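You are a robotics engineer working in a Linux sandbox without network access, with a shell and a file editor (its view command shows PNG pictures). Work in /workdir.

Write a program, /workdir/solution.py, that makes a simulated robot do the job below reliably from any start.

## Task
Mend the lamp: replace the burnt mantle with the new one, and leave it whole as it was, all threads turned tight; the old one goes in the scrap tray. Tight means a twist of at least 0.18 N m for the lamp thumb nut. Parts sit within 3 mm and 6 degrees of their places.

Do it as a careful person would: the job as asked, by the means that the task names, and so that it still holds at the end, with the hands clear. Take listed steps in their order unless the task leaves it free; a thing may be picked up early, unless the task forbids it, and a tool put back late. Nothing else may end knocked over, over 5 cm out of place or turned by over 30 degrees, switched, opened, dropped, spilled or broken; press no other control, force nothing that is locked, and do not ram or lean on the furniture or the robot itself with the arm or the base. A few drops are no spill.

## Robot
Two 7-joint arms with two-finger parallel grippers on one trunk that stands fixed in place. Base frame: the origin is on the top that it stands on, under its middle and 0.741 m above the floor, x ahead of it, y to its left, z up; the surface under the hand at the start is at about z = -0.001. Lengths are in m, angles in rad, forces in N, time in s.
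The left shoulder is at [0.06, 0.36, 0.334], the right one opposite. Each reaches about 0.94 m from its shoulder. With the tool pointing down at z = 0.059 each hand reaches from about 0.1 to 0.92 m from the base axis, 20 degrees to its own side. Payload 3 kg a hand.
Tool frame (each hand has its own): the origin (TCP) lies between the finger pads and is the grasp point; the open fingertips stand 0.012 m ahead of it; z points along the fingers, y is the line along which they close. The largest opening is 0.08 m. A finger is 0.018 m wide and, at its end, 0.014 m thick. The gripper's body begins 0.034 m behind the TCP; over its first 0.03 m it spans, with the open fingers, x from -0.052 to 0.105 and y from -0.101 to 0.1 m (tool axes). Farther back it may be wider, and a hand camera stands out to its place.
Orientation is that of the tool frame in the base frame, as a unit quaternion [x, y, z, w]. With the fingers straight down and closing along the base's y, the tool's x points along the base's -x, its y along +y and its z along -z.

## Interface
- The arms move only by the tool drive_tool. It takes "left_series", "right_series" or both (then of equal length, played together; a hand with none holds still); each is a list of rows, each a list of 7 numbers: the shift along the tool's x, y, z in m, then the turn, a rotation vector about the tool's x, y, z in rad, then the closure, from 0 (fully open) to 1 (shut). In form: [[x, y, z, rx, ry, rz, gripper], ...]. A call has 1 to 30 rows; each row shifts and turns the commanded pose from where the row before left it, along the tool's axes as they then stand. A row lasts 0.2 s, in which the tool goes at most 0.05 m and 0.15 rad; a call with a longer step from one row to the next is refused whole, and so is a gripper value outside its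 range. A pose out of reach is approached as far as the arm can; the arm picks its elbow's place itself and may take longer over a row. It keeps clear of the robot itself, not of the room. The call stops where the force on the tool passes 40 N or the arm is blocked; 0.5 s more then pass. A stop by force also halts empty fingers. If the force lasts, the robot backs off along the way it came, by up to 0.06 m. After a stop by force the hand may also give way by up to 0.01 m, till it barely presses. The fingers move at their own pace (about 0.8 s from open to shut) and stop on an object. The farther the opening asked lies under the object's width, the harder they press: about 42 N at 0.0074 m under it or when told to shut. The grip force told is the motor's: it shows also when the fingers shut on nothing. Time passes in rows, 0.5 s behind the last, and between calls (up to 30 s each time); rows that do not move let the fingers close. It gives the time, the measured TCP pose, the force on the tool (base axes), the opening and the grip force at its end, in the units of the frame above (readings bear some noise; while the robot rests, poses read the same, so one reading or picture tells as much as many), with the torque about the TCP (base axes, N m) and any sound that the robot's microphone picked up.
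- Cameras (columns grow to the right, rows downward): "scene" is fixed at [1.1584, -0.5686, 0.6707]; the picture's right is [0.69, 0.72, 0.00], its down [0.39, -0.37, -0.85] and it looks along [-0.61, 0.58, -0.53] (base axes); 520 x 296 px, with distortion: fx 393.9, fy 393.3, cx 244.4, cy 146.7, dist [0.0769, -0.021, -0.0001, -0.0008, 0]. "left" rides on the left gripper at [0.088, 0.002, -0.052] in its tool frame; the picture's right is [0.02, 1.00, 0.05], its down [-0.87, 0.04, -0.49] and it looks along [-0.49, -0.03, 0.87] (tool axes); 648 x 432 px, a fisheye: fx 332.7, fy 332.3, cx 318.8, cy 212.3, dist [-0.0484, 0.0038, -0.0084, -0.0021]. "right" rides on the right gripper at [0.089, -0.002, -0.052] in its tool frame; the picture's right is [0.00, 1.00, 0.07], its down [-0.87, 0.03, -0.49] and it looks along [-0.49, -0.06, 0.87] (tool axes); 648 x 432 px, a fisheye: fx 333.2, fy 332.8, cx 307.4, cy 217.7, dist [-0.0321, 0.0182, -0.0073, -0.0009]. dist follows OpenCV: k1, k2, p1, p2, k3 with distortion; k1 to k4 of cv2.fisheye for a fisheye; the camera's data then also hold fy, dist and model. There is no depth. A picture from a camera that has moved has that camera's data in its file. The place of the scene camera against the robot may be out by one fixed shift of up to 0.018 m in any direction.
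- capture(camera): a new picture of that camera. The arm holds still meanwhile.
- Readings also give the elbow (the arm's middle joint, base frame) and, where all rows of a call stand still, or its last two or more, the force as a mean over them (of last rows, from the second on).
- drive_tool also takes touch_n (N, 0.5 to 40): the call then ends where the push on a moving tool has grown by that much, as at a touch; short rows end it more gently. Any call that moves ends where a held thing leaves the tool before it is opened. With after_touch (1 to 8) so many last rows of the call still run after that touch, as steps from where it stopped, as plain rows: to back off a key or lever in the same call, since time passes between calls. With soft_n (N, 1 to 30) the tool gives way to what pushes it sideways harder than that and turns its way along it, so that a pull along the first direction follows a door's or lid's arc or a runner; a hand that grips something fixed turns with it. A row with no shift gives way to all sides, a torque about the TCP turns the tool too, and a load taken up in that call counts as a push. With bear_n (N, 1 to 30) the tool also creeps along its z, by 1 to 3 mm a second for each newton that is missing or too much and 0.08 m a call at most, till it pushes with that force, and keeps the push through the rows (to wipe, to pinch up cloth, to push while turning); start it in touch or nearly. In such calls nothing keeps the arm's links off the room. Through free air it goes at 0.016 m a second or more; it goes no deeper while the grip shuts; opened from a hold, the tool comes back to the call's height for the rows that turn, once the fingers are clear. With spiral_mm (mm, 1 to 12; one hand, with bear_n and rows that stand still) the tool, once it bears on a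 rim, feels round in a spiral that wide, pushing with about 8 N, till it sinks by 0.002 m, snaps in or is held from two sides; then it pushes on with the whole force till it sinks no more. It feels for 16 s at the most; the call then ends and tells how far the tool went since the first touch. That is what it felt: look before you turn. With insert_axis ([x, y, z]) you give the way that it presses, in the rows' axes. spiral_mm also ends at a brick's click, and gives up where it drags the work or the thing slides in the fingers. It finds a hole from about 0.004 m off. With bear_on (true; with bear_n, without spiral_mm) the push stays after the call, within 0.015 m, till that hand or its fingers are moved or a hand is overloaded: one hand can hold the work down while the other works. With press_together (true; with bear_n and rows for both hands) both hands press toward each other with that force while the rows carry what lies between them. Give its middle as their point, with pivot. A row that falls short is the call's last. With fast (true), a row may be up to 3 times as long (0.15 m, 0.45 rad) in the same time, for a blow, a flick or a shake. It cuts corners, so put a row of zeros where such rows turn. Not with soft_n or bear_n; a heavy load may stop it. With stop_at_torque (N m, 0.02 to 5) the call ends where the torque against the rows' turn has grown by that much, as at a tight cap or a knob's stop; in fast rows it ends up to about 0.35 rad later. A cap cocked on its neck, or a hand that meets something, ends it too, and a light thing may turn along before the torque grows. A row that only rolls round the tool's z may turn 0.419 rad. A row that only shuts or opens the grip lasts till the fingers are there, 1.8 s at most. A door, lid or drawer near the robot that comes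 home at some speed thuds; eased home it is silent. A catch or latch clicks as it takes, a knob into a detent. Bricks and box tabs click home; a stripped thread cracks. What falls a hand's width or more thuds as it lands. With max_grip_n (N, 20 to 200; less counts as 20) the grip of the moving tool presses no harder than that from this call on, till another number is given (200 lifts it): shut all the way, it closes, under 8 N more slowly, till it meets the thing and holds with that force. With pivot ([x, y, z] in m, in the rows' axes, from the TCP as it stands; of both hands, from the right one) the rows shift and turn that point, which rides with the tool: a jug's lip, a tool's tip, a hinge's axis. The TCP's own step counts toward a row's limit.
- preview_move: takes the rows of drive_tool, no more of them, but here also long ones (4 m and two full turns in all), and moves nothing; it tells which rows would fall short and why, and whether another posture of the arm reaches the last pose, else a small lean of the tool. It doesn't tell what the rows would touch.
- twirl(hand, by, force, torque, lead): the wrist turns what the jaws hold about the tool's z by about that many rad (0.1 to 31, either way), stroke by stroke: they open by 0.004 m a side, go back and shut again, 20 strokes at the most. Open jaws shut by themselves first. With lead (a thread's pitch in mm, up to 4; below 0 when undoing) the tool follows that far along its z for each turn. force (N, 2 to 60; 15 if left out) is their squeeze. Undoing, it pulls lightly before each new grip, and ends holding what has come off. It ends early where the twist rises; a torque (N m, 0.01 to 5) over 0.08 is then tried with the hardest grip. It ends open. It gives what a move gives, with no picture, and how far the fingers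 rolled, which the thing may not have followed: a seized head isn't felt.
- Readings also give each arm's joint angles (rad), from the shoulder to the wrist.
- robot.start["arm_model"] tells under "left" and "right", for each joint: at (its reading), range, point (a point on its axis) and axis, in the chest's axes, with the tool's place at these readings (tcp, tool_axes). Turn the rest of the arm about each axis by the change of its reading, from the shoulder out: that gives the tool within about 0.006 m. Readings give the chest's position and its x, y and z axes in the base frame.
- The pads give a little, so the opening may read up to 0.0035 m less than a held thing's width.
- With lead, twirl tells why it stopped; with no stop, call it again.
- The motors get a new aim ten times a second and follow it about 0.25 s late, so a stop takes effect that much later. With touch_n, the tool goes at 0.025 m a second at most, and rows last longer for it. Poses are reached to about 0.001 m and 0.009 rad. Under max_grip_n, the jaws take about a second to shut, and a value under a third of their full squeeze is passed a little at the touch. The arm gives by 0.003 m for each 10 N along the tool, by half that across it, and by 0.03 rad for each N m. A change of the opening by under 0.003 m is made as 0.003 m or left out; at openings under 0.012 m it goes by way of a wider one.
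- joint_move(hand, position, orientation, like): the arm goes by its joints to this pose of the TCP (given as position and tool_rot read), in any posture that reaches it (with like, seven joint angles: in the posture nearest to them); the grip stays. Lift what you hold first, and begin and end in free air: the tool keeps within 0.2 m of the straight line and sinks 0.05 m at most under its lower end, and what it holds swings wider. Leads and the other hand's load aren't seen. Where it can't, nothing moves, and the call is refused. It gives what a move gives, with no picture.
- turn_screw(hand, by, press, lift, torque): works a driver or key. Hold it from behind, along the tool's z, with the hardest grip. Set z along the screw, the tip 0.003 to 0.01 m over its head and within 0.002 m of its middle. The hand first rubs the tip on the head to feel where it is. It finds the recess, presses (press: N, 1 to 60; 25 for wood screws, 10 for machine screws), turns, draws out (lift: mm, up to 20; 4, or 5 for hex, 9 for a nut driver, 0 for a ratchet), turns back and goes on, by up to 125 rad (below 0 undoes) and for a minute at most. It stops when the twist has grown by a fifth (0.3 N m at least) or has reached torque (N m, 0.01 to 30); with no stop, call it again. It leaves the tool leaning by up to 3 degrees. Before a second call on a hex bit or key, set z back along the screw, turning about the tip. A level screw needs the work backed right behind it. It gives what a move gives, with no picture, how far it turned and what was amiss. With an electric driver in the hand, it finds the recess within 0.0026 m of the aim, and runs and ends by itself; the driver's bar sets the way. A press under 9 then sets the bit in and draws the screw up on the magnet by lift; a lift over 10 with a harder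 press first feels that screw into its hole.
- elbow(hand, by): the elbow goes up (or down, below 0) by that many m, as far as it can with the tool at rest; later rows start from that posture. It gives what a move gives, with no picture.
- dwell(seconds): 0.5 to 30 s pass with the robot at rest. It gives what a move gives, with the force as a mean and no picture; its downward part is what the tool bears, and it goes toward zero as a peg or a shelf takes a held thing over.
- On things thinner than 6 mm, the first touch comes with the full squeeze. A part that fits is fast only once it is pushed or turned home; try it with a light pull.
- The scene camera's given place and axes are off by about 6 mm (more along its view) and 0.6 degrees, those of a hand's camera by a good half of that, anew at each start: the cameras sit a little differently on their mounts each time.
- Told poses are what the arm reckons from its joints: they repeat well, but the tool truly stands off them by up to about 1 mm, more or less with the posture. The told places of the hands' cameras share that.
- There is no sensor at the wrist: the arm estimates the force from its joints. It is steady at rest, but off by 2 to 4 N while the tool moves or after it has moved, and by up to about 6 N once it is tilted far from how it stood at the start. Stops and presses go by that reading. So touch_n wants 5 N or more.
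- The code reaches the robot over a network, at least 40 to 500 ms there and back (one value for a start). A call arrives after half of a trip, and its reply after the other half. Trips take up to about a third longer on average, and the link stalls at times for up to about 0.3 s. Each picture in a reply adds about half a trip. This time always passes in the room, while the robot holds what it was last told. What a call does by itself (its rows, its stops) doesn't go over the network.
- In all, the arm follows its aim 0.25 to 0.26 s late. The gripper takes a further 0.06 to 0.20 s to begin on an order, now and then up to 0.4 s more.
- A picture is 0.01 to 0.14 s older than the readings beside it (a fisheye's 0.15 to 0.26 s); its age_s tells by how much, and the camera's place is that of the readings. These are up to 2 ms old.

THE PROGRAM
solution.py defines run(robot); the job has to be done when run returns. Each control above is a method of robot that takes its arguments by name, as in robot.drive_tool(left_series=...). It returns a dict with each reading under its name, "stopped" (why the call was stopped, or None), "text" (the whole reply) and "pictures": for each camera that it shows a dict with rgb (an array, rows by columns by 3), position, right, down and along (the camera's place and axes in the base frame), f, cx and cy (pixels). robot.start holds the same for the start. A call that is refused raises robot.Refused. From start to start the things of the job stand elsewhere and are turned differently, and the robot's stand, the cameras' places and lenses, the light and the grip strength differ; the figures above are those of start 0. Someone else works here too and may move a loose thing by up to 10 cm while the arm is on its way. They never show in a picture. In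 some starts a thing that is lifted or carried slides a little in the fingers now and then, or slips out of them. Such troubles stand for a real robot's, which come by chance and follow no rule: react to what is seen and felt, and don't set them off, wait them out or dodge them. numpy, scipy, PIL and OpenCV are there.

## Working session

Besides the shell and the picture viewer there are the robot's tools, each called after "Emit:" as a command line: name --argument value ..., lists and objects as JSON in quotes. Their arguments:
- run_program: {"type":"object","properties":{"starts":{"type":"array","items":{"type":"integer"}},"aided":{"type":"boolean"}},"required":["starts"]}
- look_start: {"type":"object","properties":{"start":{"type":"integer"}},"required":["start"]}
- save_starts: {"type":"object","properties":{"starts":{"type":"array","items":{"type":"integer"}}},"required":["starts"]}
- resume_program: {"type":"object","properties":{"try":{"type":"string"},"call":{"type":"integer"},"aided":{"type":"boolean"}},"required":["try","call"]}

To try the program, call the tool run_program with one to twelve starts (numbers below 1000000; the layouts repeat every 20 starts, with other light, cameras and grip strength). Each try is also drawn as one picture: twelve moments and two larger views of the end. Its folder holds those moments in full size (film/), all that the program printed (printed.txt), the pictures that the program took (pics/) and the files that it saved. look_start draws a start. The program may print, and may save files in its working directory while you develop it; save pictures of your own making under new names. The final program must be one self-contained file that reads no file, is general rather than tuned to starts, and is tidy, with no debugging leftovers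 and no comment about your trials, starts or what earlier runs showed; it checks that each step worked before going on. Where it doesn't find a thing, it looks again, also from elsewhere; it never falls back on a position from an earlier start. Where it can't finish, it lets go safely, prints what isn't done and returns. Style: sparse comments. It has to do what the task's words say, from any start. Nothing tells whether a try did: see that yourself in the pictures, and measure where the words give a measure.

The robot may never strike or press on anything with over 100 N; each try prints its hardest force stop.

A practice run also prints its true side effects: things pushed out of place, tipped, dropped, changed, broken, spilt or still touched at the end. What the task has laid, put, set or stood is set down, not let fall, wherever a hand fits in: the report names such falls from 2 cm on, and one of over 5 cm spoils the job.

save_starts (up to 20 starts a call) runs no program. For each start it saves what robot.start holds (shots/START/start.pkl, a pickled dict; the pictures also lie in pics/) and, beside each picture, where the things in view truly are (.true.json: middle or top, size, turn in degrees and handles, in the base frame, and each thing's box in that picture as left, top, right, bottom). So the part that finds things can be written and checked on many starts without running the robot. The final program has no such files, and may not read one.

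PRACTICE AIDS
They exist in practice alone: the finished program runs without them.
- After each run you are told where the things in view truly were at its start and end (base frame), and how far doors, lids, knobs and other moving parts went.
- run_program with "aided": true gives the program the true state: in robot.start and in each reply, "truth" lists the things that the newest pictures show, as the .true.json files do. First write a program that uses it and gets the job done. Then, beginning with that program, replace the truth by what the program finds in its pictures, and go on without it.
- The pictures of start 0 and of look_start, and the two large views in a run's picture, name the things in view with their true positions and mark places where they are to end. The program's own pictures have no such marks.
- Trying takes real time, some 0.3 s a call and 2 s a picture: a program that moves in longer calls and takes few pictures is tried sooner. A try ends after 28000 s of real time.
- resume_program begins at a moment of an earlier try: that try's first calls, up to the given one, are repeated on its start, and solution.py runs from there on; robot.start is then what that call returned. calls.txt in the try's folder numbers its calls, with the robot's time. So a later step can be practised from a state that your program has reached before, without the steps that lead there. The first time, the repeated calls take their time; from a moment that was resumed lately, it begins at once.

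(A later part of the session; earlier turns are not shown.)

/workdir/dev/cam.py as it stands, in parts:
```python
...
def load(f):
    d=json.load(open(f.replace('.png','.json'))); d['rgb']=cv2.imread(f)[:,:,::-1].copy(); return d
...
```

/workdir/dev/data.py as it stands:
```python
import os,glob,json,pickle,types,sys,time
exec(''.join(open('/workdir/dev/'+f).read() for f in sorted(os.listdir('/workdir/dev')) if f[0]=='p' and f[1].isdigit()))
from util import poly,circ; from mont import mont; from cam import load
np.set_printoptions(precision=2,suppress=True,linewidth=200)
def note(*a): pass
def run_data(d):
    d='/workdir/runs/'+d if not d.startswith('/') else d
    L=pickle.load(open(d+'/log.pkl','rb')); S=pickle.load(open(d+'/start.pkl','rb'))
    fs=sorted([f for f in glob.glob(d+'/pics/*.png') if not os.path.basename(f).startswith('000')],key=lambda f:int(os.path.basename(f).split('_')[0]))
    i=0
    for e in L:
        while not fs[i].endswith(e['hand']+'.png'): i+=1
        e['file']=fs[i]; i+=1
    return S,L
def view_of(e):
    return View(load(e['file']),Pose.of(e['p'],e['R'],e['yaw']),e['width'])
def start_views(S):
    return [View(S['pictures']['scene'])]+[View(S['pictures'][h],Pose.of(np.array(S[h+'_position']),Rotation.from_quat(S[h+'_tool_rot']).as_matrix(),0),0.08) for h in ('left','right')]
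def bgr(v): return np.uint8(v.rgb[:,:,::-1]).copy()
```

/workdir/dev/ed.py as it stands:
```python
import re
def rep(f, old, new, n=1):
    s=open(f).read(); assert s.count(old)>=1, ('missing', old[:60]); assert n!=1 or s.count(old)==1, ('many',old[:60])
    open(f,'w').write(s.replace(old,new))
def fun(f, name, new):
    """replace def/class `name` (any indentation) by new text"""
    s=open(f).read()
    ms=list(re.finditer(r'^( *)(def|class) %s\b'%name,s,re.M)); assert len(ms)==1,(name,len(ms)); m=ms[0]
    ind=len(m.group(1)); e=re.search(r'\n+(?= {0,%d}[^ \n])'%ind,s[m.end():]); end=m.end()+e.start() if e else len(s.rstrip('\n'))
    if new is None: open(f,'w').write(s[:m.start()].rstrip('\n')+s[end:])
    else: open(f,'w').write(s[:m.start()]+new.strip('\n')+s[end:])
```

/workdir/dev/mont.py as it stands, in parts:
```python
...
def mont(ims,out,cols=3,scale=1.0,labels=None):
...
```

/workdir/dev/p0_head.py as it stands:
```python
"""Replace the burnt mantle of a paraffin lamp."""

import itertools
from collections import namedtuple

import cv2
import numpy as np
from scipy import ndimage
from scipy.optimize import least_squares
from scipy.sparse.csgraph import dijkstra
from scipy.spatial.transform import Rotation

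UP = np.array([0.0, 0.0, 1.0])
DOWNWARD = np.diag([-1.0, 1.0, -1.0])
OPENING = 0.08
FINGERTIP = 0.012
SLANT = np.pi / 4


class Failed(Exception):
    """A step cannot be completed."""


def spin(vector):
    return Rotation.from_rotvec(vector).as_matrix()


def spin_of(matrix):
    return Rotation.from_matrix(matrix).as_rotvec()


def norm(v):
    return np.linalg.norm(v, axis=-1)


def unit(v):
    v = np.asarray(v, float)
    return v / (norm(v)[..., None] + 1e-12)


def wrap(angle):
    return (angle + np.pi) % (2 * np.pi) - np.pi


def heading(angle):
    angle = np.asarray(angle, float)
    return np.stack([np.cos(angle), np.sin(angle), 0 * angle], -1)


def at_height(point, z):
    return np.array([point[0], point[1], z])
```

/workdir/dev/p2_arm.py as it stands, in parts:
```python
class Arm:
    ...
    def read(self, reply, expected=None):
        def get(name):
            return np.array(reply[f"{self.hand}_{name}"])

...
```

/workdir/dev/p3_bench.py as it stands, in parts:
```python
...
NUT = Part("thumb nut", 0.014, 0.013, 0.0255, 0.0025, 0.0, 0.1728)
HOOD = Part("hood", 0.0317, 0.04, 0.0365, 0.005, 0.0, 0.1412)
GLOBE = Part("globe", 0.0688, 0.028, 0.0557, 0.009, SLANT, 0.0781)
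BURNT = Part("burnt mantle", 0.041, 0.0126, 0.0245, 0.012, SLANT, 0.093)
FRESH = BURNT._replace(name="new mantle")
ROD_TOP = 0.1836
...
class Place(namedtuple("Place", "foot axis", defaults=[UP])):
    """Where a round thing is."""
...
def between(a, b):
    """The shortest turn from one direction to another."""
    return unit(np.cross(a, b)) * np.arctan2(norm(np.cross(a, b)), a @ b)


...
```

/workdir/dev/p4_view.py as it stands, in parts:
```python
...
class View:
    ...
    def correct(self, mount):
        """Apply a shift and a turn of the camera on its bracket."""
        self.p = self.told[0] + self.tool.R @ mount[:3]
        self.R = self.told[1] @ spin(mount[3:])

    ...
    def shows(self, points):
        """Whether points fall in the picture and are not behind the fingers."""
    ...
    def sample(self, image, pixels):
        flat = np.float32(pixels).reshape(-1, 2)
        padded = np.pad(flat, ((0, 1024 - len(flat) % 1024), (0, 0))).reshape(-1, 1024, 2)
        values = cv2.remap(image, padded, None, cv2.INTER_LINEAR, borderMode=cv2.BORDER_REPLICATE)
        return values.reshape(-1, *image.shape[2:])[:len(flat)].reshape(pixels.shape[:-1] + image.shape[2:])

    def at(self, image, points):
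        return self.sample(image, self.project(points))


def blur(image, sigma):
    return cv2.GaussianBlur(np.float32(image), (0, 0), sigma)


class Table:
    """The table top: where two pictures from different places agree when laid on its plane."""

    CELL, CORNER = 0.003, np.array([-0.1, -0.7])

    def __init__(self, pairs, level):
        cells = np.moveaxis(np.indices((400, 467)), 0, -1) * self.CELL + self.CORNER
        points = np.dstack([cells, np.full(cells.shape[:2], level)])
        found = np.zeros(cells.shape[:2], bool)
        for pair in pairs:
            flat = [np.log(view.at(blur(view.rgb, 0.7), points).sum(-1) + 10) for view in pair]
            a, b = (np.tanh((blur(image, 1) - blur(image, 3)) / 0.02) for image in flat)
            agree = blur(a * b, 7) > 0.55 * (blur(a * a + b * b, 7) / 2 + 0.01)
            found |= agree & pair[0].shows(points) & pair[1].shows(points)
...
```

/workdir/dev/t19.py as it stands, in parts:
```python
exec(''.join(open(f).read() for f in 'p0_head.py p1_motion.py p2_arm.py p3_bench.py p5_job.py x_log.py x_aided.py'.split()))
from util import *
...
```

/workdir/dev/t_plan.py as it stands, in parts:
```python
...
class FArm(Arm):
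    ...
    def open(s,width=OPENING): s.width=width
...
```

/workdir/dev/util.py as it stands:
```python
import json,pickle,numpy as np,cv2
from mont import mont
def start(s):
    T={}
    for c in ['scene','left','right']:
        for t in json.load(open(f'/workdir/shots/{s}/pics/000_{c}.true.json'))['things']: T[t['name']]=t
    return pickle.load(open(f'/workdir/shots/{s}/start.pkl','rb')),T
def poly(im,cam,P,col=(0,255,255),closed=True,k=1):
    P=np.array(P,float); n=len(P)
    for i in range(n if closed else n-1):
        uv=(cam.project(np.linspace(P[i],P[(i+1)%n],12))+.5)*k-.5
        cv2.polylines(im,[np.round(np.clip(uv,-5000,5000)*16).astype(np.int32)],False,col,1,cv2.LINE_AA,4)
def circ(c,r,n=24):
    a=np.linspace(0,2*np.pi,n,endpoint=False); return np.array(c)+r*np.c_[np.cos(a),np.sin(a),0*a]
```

View /workdir/v/a.png

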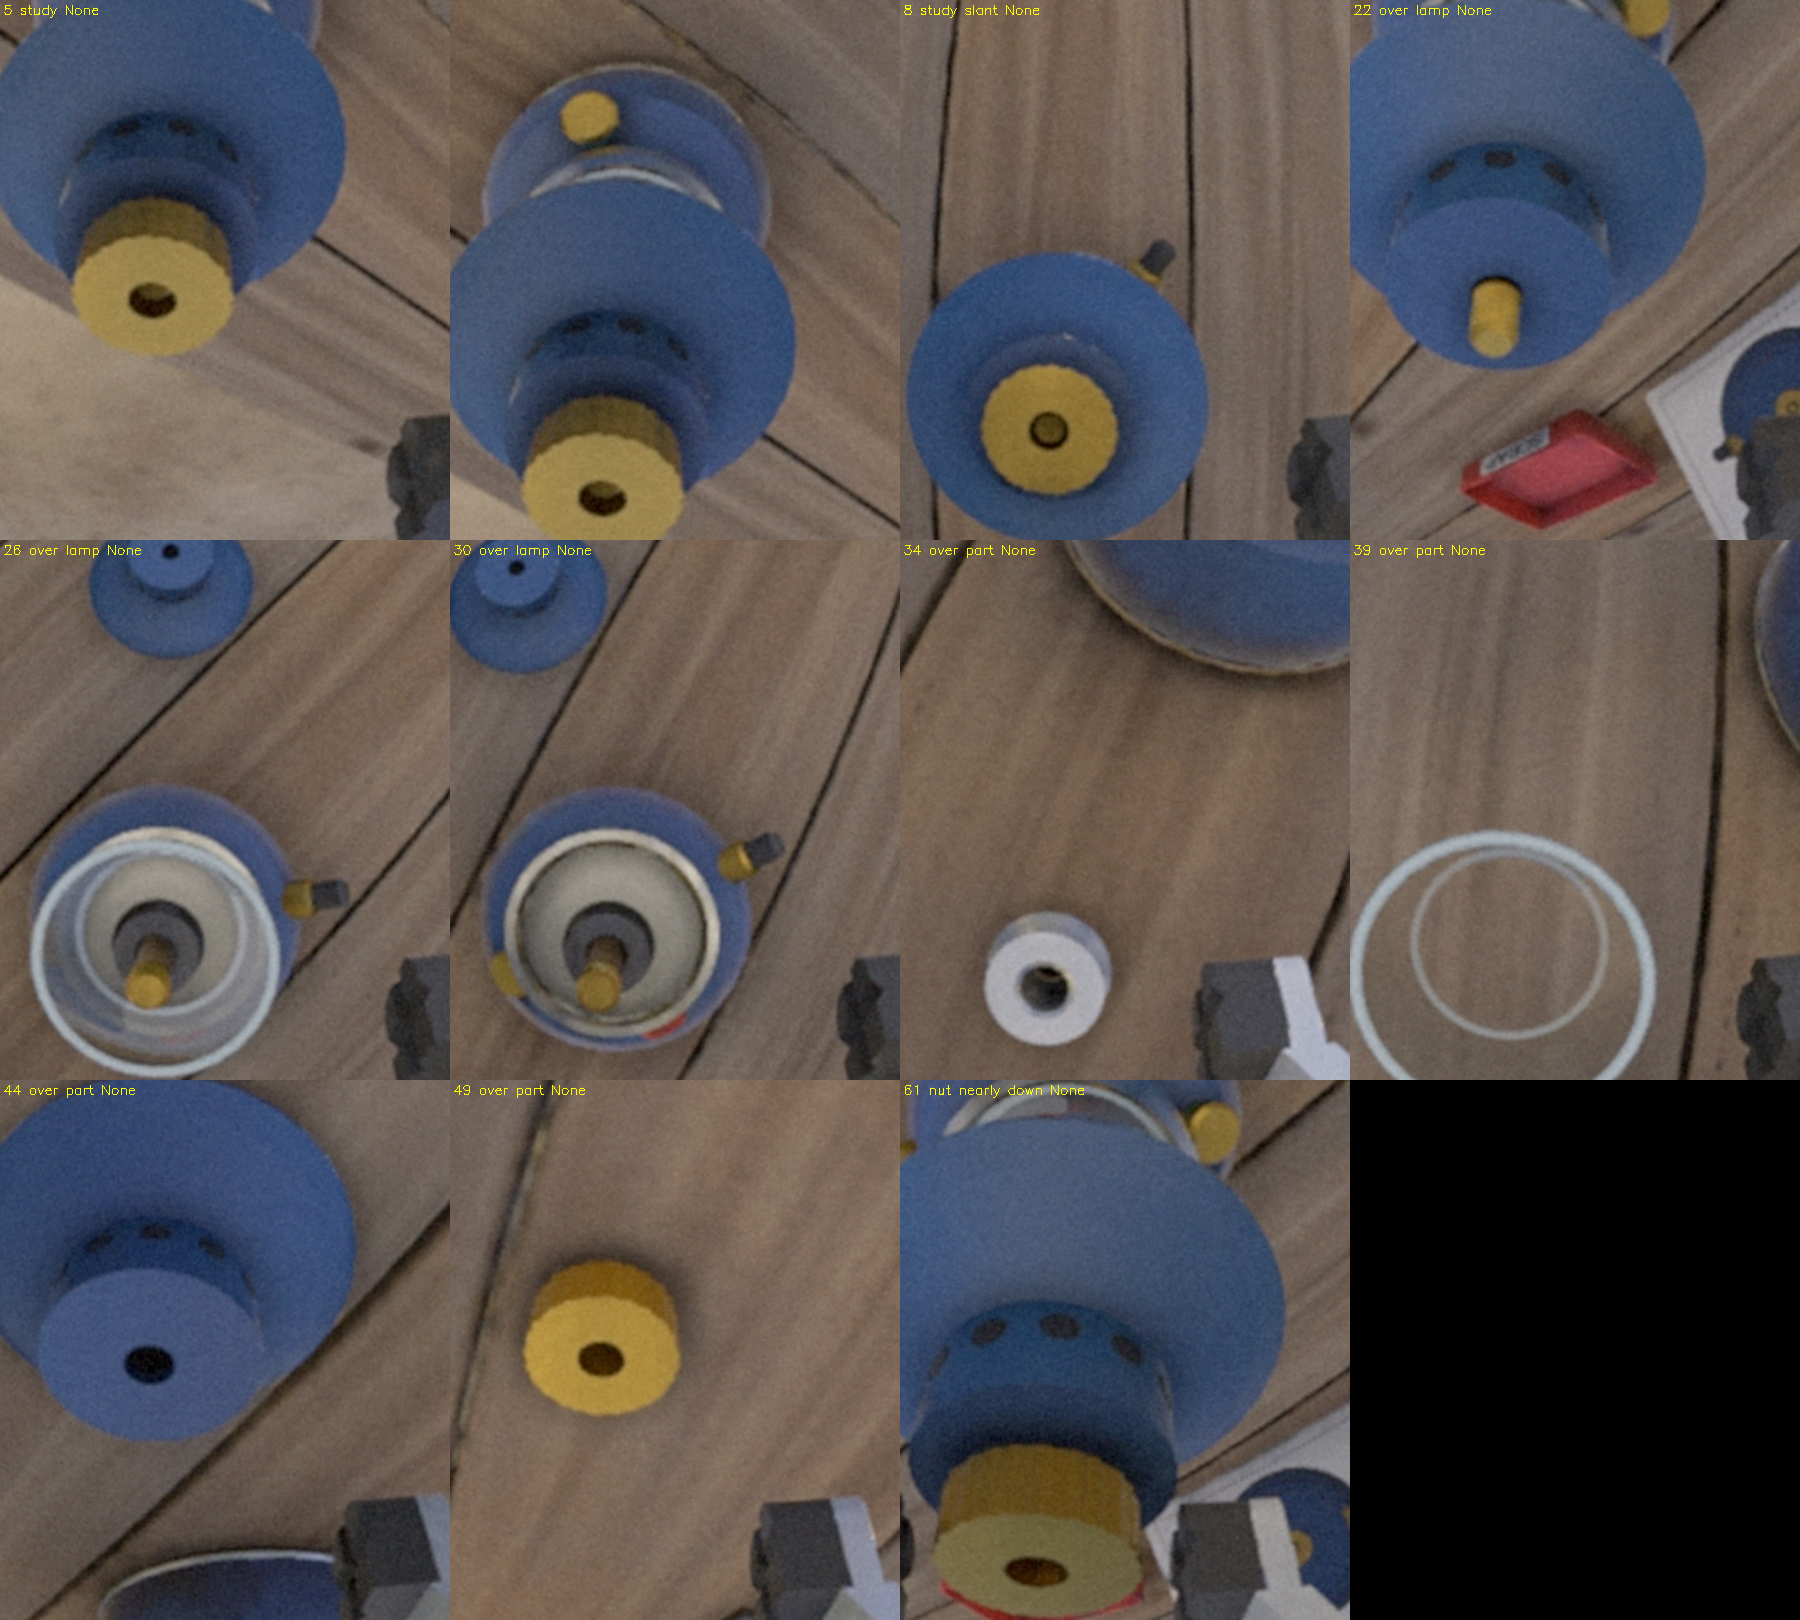

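```bash
cd /workdir/dev; git init -q . 2>/dev/null; git add -A >/dev/null 2>&1; git -c user.name=a -c user.email=a@b commit -qm a; mv p5_job.py p7_job.py; python3 - <<'E'
from ed import *
rep('p0_head.py','from collections import namedtuple\n','from collections import namedtuple\nfrom functools import cached_property\n')
rep('p4_view.py','''    def at(self, image, points):
        return self.sample(image, self.project(points))
''','''    def at(self, image, points):
        return self.sample(image, self.project(points))

    def pixel_size(self, point):
        return norm(point - self.p) / self.focal[0]

    @cached_property
    def slopes(self):
        """Relative gradients of lightness and of blue against yellow."""
        light, blue = blur(self.rgb.mean(-1), 0.9), blur(self.rgb[..., 2] - self.rgb[..., 0], 1.3) / 2
        level = blur(light, 10) + 15
        return np.dstack([np.gradient(image, axis=axis) / level for image in (light, blue) for axis in (1, 0)])

    def edges(self, pixels, normals, tints):
        """Strength and likeness of edges across which the tint falls off along the normal."""
        slopes = self.sample(self.slopes, pixels)
        across = slopes[..., 0::2] * normals[..., :1] + slopes[..., 1::2] * normals[..., 1:]
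        power, total = (across ** 2).sum(-1), (slopes ** 2).sum(-1)
        power *= (across * tints).sum(-1) <= 0
        return np.sqrt(power), (2 * power - total).clip(0) / (total + 0.015 ** 2)
''')
E
cat > p5_fit.py <<'E'

# ---------------------------------------------------------------- fitting round things

# A form is a profile of (height, radius) corners with its tint, and its sharp rims as
# (height, radius, tint inside), all in mm.
Form = namedtuple("Form", "profile tint rims")
ANY, PALE, DARK, BLUE, BRASS = (0, 0), (1, 0), (-1, 0), (0, 1), (0, -1)
SOCK = [(0, 10), (7, 10), (12, 12), (20, 12.5), (29, 12), (34, 10), (41, 10)]
FORMS = {
    "lamp": Form([(0, 54), (30, 53), (45, 45), (56, 20), (72, 15), (73, 34), (78, 34), (78, 7), (93, 7), (93, 3.4), (183.6, 3.3)], None,
                 [(85, 34, PALE), (85, 30, DARK), (183.6, 3.3, ANY)]),
    NUT: Form([(0, 8), (3.5, 8), (3.5, 12.75), (14, 12.75)], BRASS,
              [(14, 12.75, ANY), (14, 3.7, DARK), (3.5, 12.75, BRASS)]),
    HOOD: Form([(0, 28), (4, 28), (4, 40), (5, 40), (15.8, 18.25), (31.7, 18.25)], BLUE,
               [(5, 40, BLUE), (31.7, 18.25, ANY), (31.7, 4, DARK)]),
    GLOBE: Form([(0, 0), (68.8, 0)], None,
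                [(68, 28, PALE), (68, 25.8, DARK), (1, 28, PALE), (1, 25.8, DARK)]),
    FRESH: Form(SOCK, PALE, [(41, 10, PALE), (40, 3.9, DARK)]),
    BURNT: Form(SOCK, DARK, [(41, 10, ANY), (40, 3.9, DARK)]),
}


class Solid:
    """A form somewhere in the room."""

    def __init__(self, form, place, scale):
        self.form, self.foot = form, place.foot
        self.axes = 0.001 * scale * spin(between(UP, place.axis + [1e-9, 0, 0]))

    def world(self, points):
        return self.foot + points @ self.axes.T

    def local(self, points):
        return (points - self.foot) @ np.linalg.inv(self.axes).T

    def hides(self, eye, points):
        heights, radii = np.array(self.form.profile, float).T
        start = self.local(points)
        ray = unit(self.local(eye) - start)
        size = np.hypot(radii.max(), heights[-1] / 2)
        nearest = ((heights[-1] / 2 * UP - start) * ray).sum(-1, keepdims=True)
        along = start[:, None] + (nearest + np.arange(-size, size, 1.5)).clip(1.5)[..., None] * ray[:, None]
        return (norm(along[..., :2]) < np.interp(along[..., 2] + 0.2, heights, radii, 0, 0) - 0.3).any(1)

    def contour(self, eye):
        """Points of the rims and of the silhouette, with their tangents and tints."""
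        found = []
        for height, radius, tint in self.form.rims:
            out = heading(np.linspace(0, 2 * np.pi, int(24 + 1.5 * radius), endpoint=False))
            found += [(radius * o + height * UP, (-o[1], o[0], 0), tint) for o in out]
        eye = self.local(eye)
        for (h0, r0), (h1, r1) in zip(self.form.profile, self.form.profile[1:]) if self.form.tint else ():
            slope = (r1 - r0) / (h1 - h0 + 1e-9)
            facing = (r0 + slope * (eye[2] - h0)) / norm(eye[:2])
            for side in (-1, 1) if abs(facing) < 0.7 else ():
                out = heading(np.arctan2(eye[1], eye[0]) + side * np.arccos(facing))
                found += [((r0 + slope * (h - h0)) * out + h * UP, slope * out + UP, self.form.tint)
                          for h in np.arange(h0 + 0.75, h1, 1.5)]
        return [np.array(column, float) for column in zip(*found)]

    def core(self, points):
        return points * UP


class Outline:
    """The part of a solid's contour that a view shows."""

    def __init__(self, view, solid, hiders=()):
        points, tangents, tints = solid.contour(view.p)
        seen = view.shows(solid.world(points))
        for hider in {solid, *hiders}:
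            seen &= ~hider.hides(view.p, solid.world(points))
        self.view, self.points, self.tints = view, points[seen], tints[seen]
        self.pixels = self.project(solid)
        normals = unit(view.project(solid.world(self.points + 0.1 * tangents[seen])) - self.pixels) @ [[0, 1], [-1, 0]]
        outward = self.pixels - view.project(solid.world(solid.core(self.points)))
        self.normals = normals * np.sign((normals * outward).sum(-1, keepdims=True))
        self.weights = None

    def project(self, solid, shifts=0.0):
        return self.view.project(solid.world(self.points) + shifts)

    def likeness(self, solid, shifts=0.0):
        return self.view.edges(self.project(solid, shifts), self.normals, self.tints)[1]

    def snap(self, reach):
        """Move each point to the clearest edge within reach."""
        steps = np.arange(-reach - 1, reach + 1.01, 0.25)
        strength, likeness = self.view.edges(self.pixels + steps[:, None, None] * self.normals, self.normals, self.tints)
        strength = ndimage.gaussian_filter1d(strength, 2, axis=0, mode="nearest")
        peaks = (strength[4:-4] > strength[3:-5]) & (strength[4:-4] >= strength[5:-3])
        merit = peaks * (likeness * np.sqrt(strength) * np.exp(-0.5 * (steps[:, None] / reach) ** 2))[4:-4]
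        best = 4 + merit.argmax(0)
        self.pixels = self.pixels + steps[best, None] * self.normals
        self.weights = likeness[best, np.arange(len(best))] * merit.any(0)
        return self

    def misfit(self, solid):
        return ((self.project(solid) - self.pixels) * self.normals).sum(-1)


def adjust(misfit, weights, x, spread):
    """Robust least squares for parameters that are expected within their spread of zero."""
    for _ in range(4):
        r = misfit(x)
        J = np.array([(misfit(x + 1e-3 * step) - r) / 1e-3 for step in np.diag(spread)])
        w = weights / (1 + (r / max(0.6, 2 * np.median(np.abs(r)))) ** 2)
        x = x - spread * np.linalg.solve((J * w) @ J.T + np.eye(len(x)), J @ (w * r) + x / spread)
    return x


Fit = namedtuple("Fit", "x score outlines")


def fit(views, model, spread, x=None, hiders=(), reaches=(4, 2, 1.5)):
    """Fit the solids `model(x)` to the views' edges."""
    x = np.zeros(len(spread)) if x is None else x
    for reach in reaches:
        solids = model(x)
        outlines = [(i, Outline(view, solid, [*solids, *hiders]).snap(reach))
                    for view in views for i, solid in enumerate(solids)]
        weights = np.concatenate([outline.weights for _, outline in outlines])
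        if weights.sum() < 6:
            return Fit(x, 0.0, outlines)

        def misfit(trial):
            moved = model(trial)
            return np.concatenate([outline.misfit(moved[i]) for i, outline in outlines])

        x = adjust(misfit, weights, x, np.array(spread))
    return Fit(x, (weights * np.exp(-misfit(x) ** 2)).sum() / (len(weights) + 8), outlines)


def sweep(view, solids, directions, reach, hiders=(), count=1):
    """The shifts along two directions at which the solids best match a view's edges."""
    steps = np.arange(-reach, reach, 1.5 * view.pixel_size(solids[-1].foot))
    shifts = np.stack(np.meshgrid(steps, steps), -1) @ directions
    score = sum(Outline(view, solid, [*solids, *hiders]).likeness(solid, shifts[..., None, :]).sum(-1)
                for solid in solids)
    score *= score == ndimage.maximum_filter(score, 5)
    return shifts.reshape(-1, 3)[np.argsort(-score, axis=None)[:count]]
E
cat > vis.py <<'E'
exec(open('/workdir/dev/data.py').read())
PARTS={p.name:p for p in (NUT,HOOD,GLOBE,BURNT,FRESH)}
TRUE = {"thumb nut": "lamp thumb nut", "hood": "lamp hood", "globe": "lamp globe", "burnt mantle": "burnt mantle", "new mantle": "new mantle"}
def true_lamp(T):
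    L=T['paraffin lamp']; s=(T['lamp hood']['foot_top_z'][1]+L['foot_top_z'][1]+T['lamp globe']['foot_top_z'][1]-3*L['foot_top_z'][0])/(0.1729+ROD_TOP+0.1469)
    return at_height(T['lamp hood']['centre'],L['foot_top_z'][0]),s
def draw(v,solids,hiders=(),k=3,size=None,snap=0):
    O=[Outline(v,s,[*solids,*hiders]) for s in solids]; P=np.vstack([o.pixels for o in O])
    if not len(P): P=np.array([[320,216]])
    c=(P.min(0)+P.max(0))/2; size=size or max(60,np.ptp(P,axis=0).max()+20); k=450/size
    M=np.array([[k,0,225-k*c[0]],[0,k,225-k*c[1]]])
    im=cv2.warpAffine(np.uint8(255*(bgr(v)/255)**0.7),M,(450,450),flags=cv2.INTER_CUBIC)
    for p in P: cv2.circle(im,tuple(np.int32(np.round((M@[*p,1])*16))),14,(0,0,255),-1,cv2.LINE_AA,4)
    return im
FULL=sorted(glob.glob('/workdir/runs/014*')); ALL=sorted(glob.glob('/workdir/runs/01[34]*'))
E
cat > t1.py <<'E'
exec(open('vis.py').read())
S,L=run_data(sys.argv[1]); foot,s=true_lamp(L[3]['all']); ims=[];lab=[]
for i,e in enumerate(L):
    if not(i in (0,5,8) or e['tag'] in('over part','picked') or (e['tag']=='over lamp' and not e['held'] and i>10)): continue
    v=view_of(e); T=e['all']; t0=time.time()
    if e['tag'] in('over part','picked'):
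        p=PARTS[e['held'] or L[i+2]['held']]; f=np.array(T[TRUE[p.name]]['centre'])-s*p.height/2*UP
        model=lambda x:[Solid(FORMS[p],Place(f+x),s)]
    else:
        model=lambda x:[Solid(FORMS['lamp'],Place(foot+x),s)]+[Solid(FORMS[PARTS[n]],Place(foot+x+s*PARTS[n].seat*UP),s) for n in e['fitted']]
    x=sweep(v,model(0*UP),v.R.T[:2],0.012)[0]; t1=time.time()
    F=fit([v],model,[0.01]*3,x)
    print(i,e['tag'],1e3*x,1e3*F.x,'%.2f'%F.score,'%.2f %.2f'%(t1-t0,time.time()-t1))
    ims.append(draw(v,model(F.x))); lab.append(e['tag'])
mont(ims,'/workdir/v/a.png',4,1,lab)
E
python3 t1.py 014_start113
```

```text
0 survey [-1.75  1.46 -0.8 ] [-1.61  3.39  2.08] 0.38 0.07 0.14
5 study [ 1.15  0.39 -0.73] [2.32 2.81 3.16] 0.40 0.17 0.13
8 study slant [-0.04  0.18 -0.04] [-0.59 -0.77  1.7 ] 0.50 0.10 0.13
23 over lamp [-1.64 -2.52 -1.93] [-1.65 -2.71 -0.52] 0.25 0.12 0.10
27 over lamp [ 0.03  0.35 -0.07] [-0.02 -0.33  2.72] 0.50 0.08 0.08
31 over lamp [-0.48 -0.56 -0.07] [-0.5   0.35  5.46] 0.59 0.06 0.04
35 over part [-0.07 -0.37 -0.08] [1.05 0.43 8.49] 0.72 0.04 0.02
37 picked [0.48 0.25 0.12] [1.   1.03 5.86] 0.42 0.05 0.02
40 over part [-0.11  0.46  0.09] [0.16 0.33 1.89] 0.76 0.06 0.02
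42 picked [ 0.22 -0.89 -0.18] [ 0.19 -0.46  2.4 ] 0.76 0.05 0.02
45 over part [ 0.2  -0.85 -0.18] [ 0.38 -0.65  2.01] 0.77 0.06 0.02
47 picked [ 0.67 -0.51 -0.07] [ 0.64 -0.49  3.2 ] 0.71 0.07 0.02
50 over part [ 0.34  0.85 -0.41] [-2.27  4.05  4.72] 0.46 0.07 0.02
52 picked [-0.   -1.04  0.61] [-1.43  1.42  2.66] 0.25 0.08 0.02
55 over part [-0.87  0.09 -0.56] [-4.78 -1.09  4.7 ] 0.75 0.06 0.02
57 picked [0.52 1.   0.39] [-4.21 -0.43  3.69] 0.66 0.06 0.02bash: git: command not found
```

View /workdir/v/a.png

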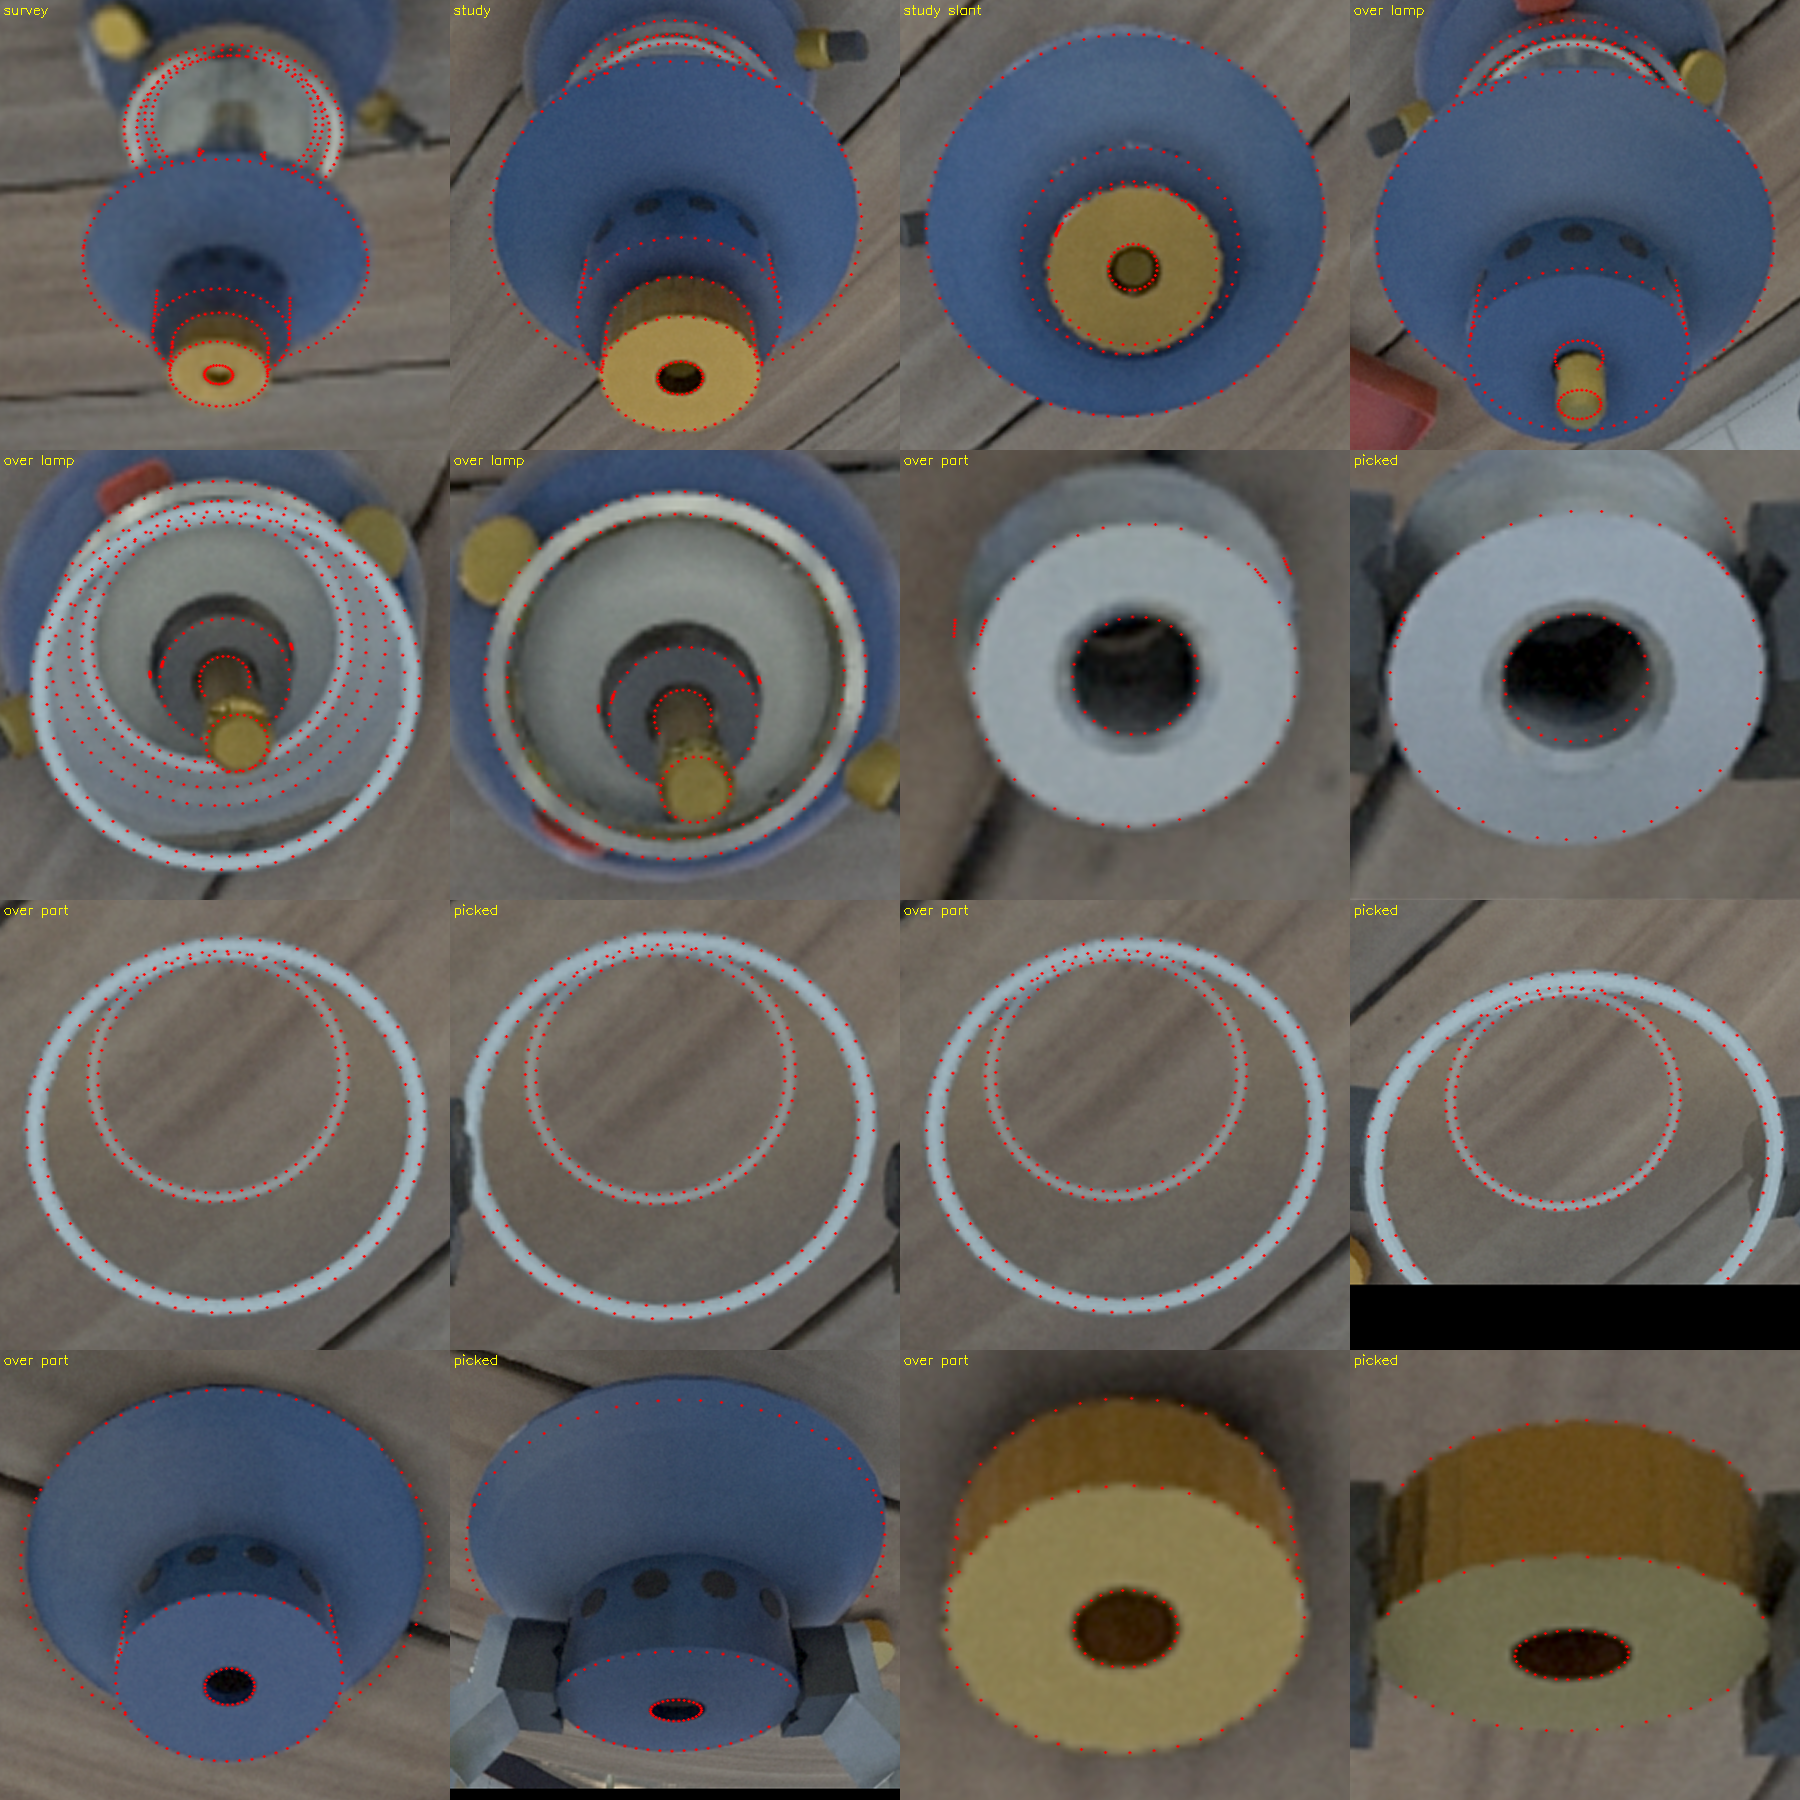

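```bash
cd /workdir/dev; python3 - <<'E'
from ed import *
rep('p5_fit.py','''[(0, 28), (4, 28), (4, 40), (5, 40), (15.8''','''[(0, 40), (1, 40), (15.8''')
rep('p5_fit.py','[(5, 40, BLUE),','[(0.5, 40, BLUE),')
rep('p5_fit.py','''(3.5, 12.75), (14, 12.75)], BRASS,
              [(14, 12.75, ANY), (14, 3.7, DARK), (3.5, 12.75, BRASS)]''','''(3.5, 13), (14, 13)], BRASS,
              [(14, 13, ANY), (14, 3.8, DARK), (3.5, 13, BRASS)]''')
E
cat > t_bundle.py <<'E'
exec(open('vis.py').read())
def gather(d):
    S,L=run_data(d); foot,s=true_lamp(L[3]['all']); hand=L[5]['hand']; out=[]; T0=L[3]['all']
    off=spin(-np.radians(T0['paraffin lamp']['yaw'])*UP)@(foot-T0['paraffin lamp']['centre']); epoch=0
    for i,e in enumerate(L):
        T=e['all']; tag=e['tag']
        if e['hand']!=hand or e['held']: continue
        if tag in('over part','at part','set down'):
            p=PARTS[L[i-1]['held'] if tag=='set down' else next((k['held'] for k in L[i:] if k['held']),'thumb nut')]
            f=at_height(T[TRUE[p.name]]['centre'],foot[2]); items=[(p,f,(p.name,round(f[0],2),round(f[1],2)))]
        elif tag in('survey','study','study slant','over lamp','put on','done'):
            epoch+= i>9
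            f=at_height(T['paraffin lamp']['centre']+spin(np.radians(T['paraffin lamp']['yaw'])*UP)@off,foot[2])
            gap=T['lamp thumb nut']['foot_top_z'][0]-T['lamp hood']['foot_top_z'][1]
            items=[('lamp',f,('lamp',epoch))]+[(PARTS[n],f+(s*PARTS[n].seat+gap*(n=='thumb nut'))*UP,(n,epoch)) for n in e['fitted']]
        else: continue
        v=view_of(e); model=lambda x:[Solid(FORMS[p],Place(f+x[:3]+x[3+3*k:6+3*k]),s) for k,(p,f,_) in enumerate(items)]
        x=np.zeros(3+3*len(items)); x[:3]=sweep(v,model(x),v.R.T[:2],0.008)[0]
        F=fit([v],model,[0.01]*3+[0.001]*3*len(items),x,reaches=(5,3,2,2))
        if F.score<0.3: print('weak',d,i,tag,F.score); continue
        del v.rgb, v.slopes
        out.append((tag,v,items,F.outlines,F.x))
    return d,s,out
if sys.argv[1]=='g':
    for d in FULL[int(sys.argv[2])::2]: pickle.dump(gather(d),open('/tmp/b_%s.pkl'%d[-3:],'wb'))
    sys.exit()
idx={};sig=[]
def var(k,sg):
    if k not in idx: idx[k]=len(sig); sig.append(sg)
    return idx[k]
blocks=[]
for f in sorted(glob.glob('/tmp/b_*.pkl')):
    d,s,out=pickle.load(open(f,'rb')); d=d[-3:]
    for j,(tag,v,items,outlines,x) in enumerate(out):
        for i,o in outlines:
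            p,f,key=items[i]; name=getattr(p,'name',p)
            for r,(h,rad,_) in enumerate(FORMS[p].rims):
                m=(abs(o.points[:,2]-h)<1e-6)&(abs(norm(o.points[:,:2])-rad)<1e-6)
                if m.sum()<4 or (p==GLOBE and r>1 and len(items)>1) or (tag=='survey' and rad<5): continue
                ids=[var((d,'m',k),0.003 if k<3 else 0.006) for k in range(6)]+[var((d,'s'),0.002),var((d,'z'),0.0006)]+[var((d,key,k),0.002 if k<2 else (0.0005 if p==NUT and len(items)>1 else 1e-5)) for k in range(3)]+[var((d,j,k),0.0002) for k in range(3)]+[var((name,r,'h'),1.0),var((name,r,'r'),1.0)]+[var((d,'play',key[1:],k),0.002) for k in range(2)]
                if len(items)>1: sig[ids[8]]=sig[ids[9]]={'lamp':1e-5,'thumb nut':1e-4}.get(name,5e-4)
                blocks.append((np.array(ids),v,f,s,o.points[m],o.pixels[m],o.normals[m],o.weights[m],(name,r),tag))
sig=np.array(sig); X=np.zeros(len(sig))
def res(b,x):
    ids,v,f,s,P,pix,n=b[:7]; v.correct(x[:6])
    Q=P+x[14]*UP+x[15]*unit(P*[1,1,0]); W=f+x[7]*UP+x[8:11]+x[11:14]+[x[16],x[17],0]+0.001*(s+x[6])*Q
    return ((v.project(W)-pix)*n).sum(-1)
for it,c in enumerate((30,3,1,0.7,0.7)):
    A=np.eye(len(X)); g=X/sig; R={}
    for b in blocks:
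        ids=b[0]; r=res(b,X[ids]); J=np.array([(res(b,X[ids]+1e-3*st)-r)/1e-3 for st in np.diag(sig[ids])]); w=b[7]/(1+(r/c)**2)
        A[np.ix_(ids,ids)]+=(J*w)@J.T; g[ids]+=J@(w*r); R.setdefault(b[8],[]).append(np.c_[r,b[7]])
    X-=sig*np.linalg.solve(A,g)
for p,form in FORMS.items():
    name=getattr(p,'name',p)
    for r,(h,rad,_) in enumerate(form.rims):
        if (name,r) in R: q=np.vstack(R[name,r]); print(name,r,'h %.2f r %.2f'%(h+X[idx[name,r,'h']],rad+X[idx[name,r,'r']]),' med %.2f w %.2f'%(np.median(abs(q[:,0])),q[:,1].mean()))
G={}
for d in sorted({k[0] for k in idx if k[0].isdigit()}):
    m=np.array([X[idx[d,'m',k]] for k in range(6)]); G[d]=m
    print(d,1e3*m[:3],np.degrees(m[3:]),'ds %.4f dz %.2f'%(X[idx[d,'s']],1e3*X[idx[d,'z']]),'kin %.2f'%(1e3*np.std([X[i] for k,i in idx.items() if k[0]==d and isinstance(k[1],int)])))
pickle.dump(G,open('gold.pkl','wb'))
E
time (python3 t_bundle.py g 0 & python3 t_bundle.py g 1; wait); time python3 t_bundle.py s
```

```text
weak /workdir/runs/014_start116 45 at part 0.2173621829571009
weak /workdir/runs/014_start115 40 at part 0.2951856238974872
weak /workdir/runs/014_start117 24 over lamp 0.2614784456764465
weak /workdir/runs/014_start117 47 at part 0.16252398330727028
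weak /workdir/runs/014_start117 50 put on 0.2534345406257228
lamp 0 h 86.23 r 33.64  med 0.28 w 0.77
lamp 1 h 85.11 r 30.41  med 0.52 w 0.63
lamp 2 h 183.20 r 3.31  med 1.04 w 0.65
thumb nut 0 h 14.03 r 12.99  med 0.24 w 0.88
thumb nut 1 h 14.04 r 3.86  med 0.14 w 0.98
thumb nut 2 h 3.87 r 13.02  med 0.27 w 0.86
hood 0 h 1.66 r 40.05  med 0.31 w 0.87
hood 1 h 31.78 r 18.58  med 0.35 w 0.66
hood 2 h 31.75 r 4.18  med 0.22 w 0.87
globe 0 h 68.49 r 27.53  med 0.17 w 0.96
globe 1 h 67.72 r 25.30  med 0.20 w 0.95
globe 2 h 2.23 r 27.54  med 0.19 w 0.82
globe 3 h 1.36 r 25.35  med 0.23 w 0.94
new mantle 0 h 40.96 r 10.32  med 0.19 w 0.84
new mantle 1 h 39.84 r 4.25  med 0.46 w 0.69
burnt mantle 0 h 40.08 r 10.28  med 0.28 w 0.82
burnt mantle 1 h 38.92 r 4.98  med 3.84 w 0.28
111 [-3.4  -0.53  0.96] [-0.16  0.32 -0.27] ds -0.0003 dz 0.15 kin 0.20
112 [-2.98  2.29  0.6 ] [-0.24  0.24 -0.14] ds 0.0023 dz -0.34 kin 0.11
113 [-3.94 -0.4   3.19] [-0.07  0.12 -0.26] ds -0.0014 dz 0.28 kin 0.13
114 [ 1.26  0.88 -3.92] [-0.15 -0.17  0.06] ds -0.0008 dz 0.98 kin 0.23
115 [ 0.05  0.73 -5.9 ] [-0.34  0.5  -0.17] ds 0.0014 dz -0.58 kin 0.10
116 [-3.04 -0.21  3.89] [-0.34  0.13 -0.32] ds -0.0012 dz -0.11 kin 0.16
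117 [-6.13  2.02  5.02] [-0.24  0.06  0.04] ds -0.0020 dz 0.12 kin 0.20
118 [-1.24  1.24 -2.99] [ 0.25  0.09 -0.23] ds 0.0011 dz 0.15 kin 0.13
120 [ 1.22 -1.46 -1.72] [-0.41 -0.09 -0.06] ds 0.0013 dz -0.30 kin 0.18
127 [-0.13  0.45  4.88] [ 0.03  0.06 -0.13] ds -0.0008 dz -0.50 kin 0.15
130 [ 1.69 -3.87  1.16] [-0.    0.15 -0.04] ds -0.0005 dz -0.04 kin 0.19
139 [ 1.17  0.03 -1.33] [-0.17  0.43  0.02] ds 0.0010 dz 1.00 kin 0.20
real	0m40.455s
user	1m14.723s
sys	0m2.593s

real	0m11.553s
user	0m11.499s
sys	0m0.244s
```

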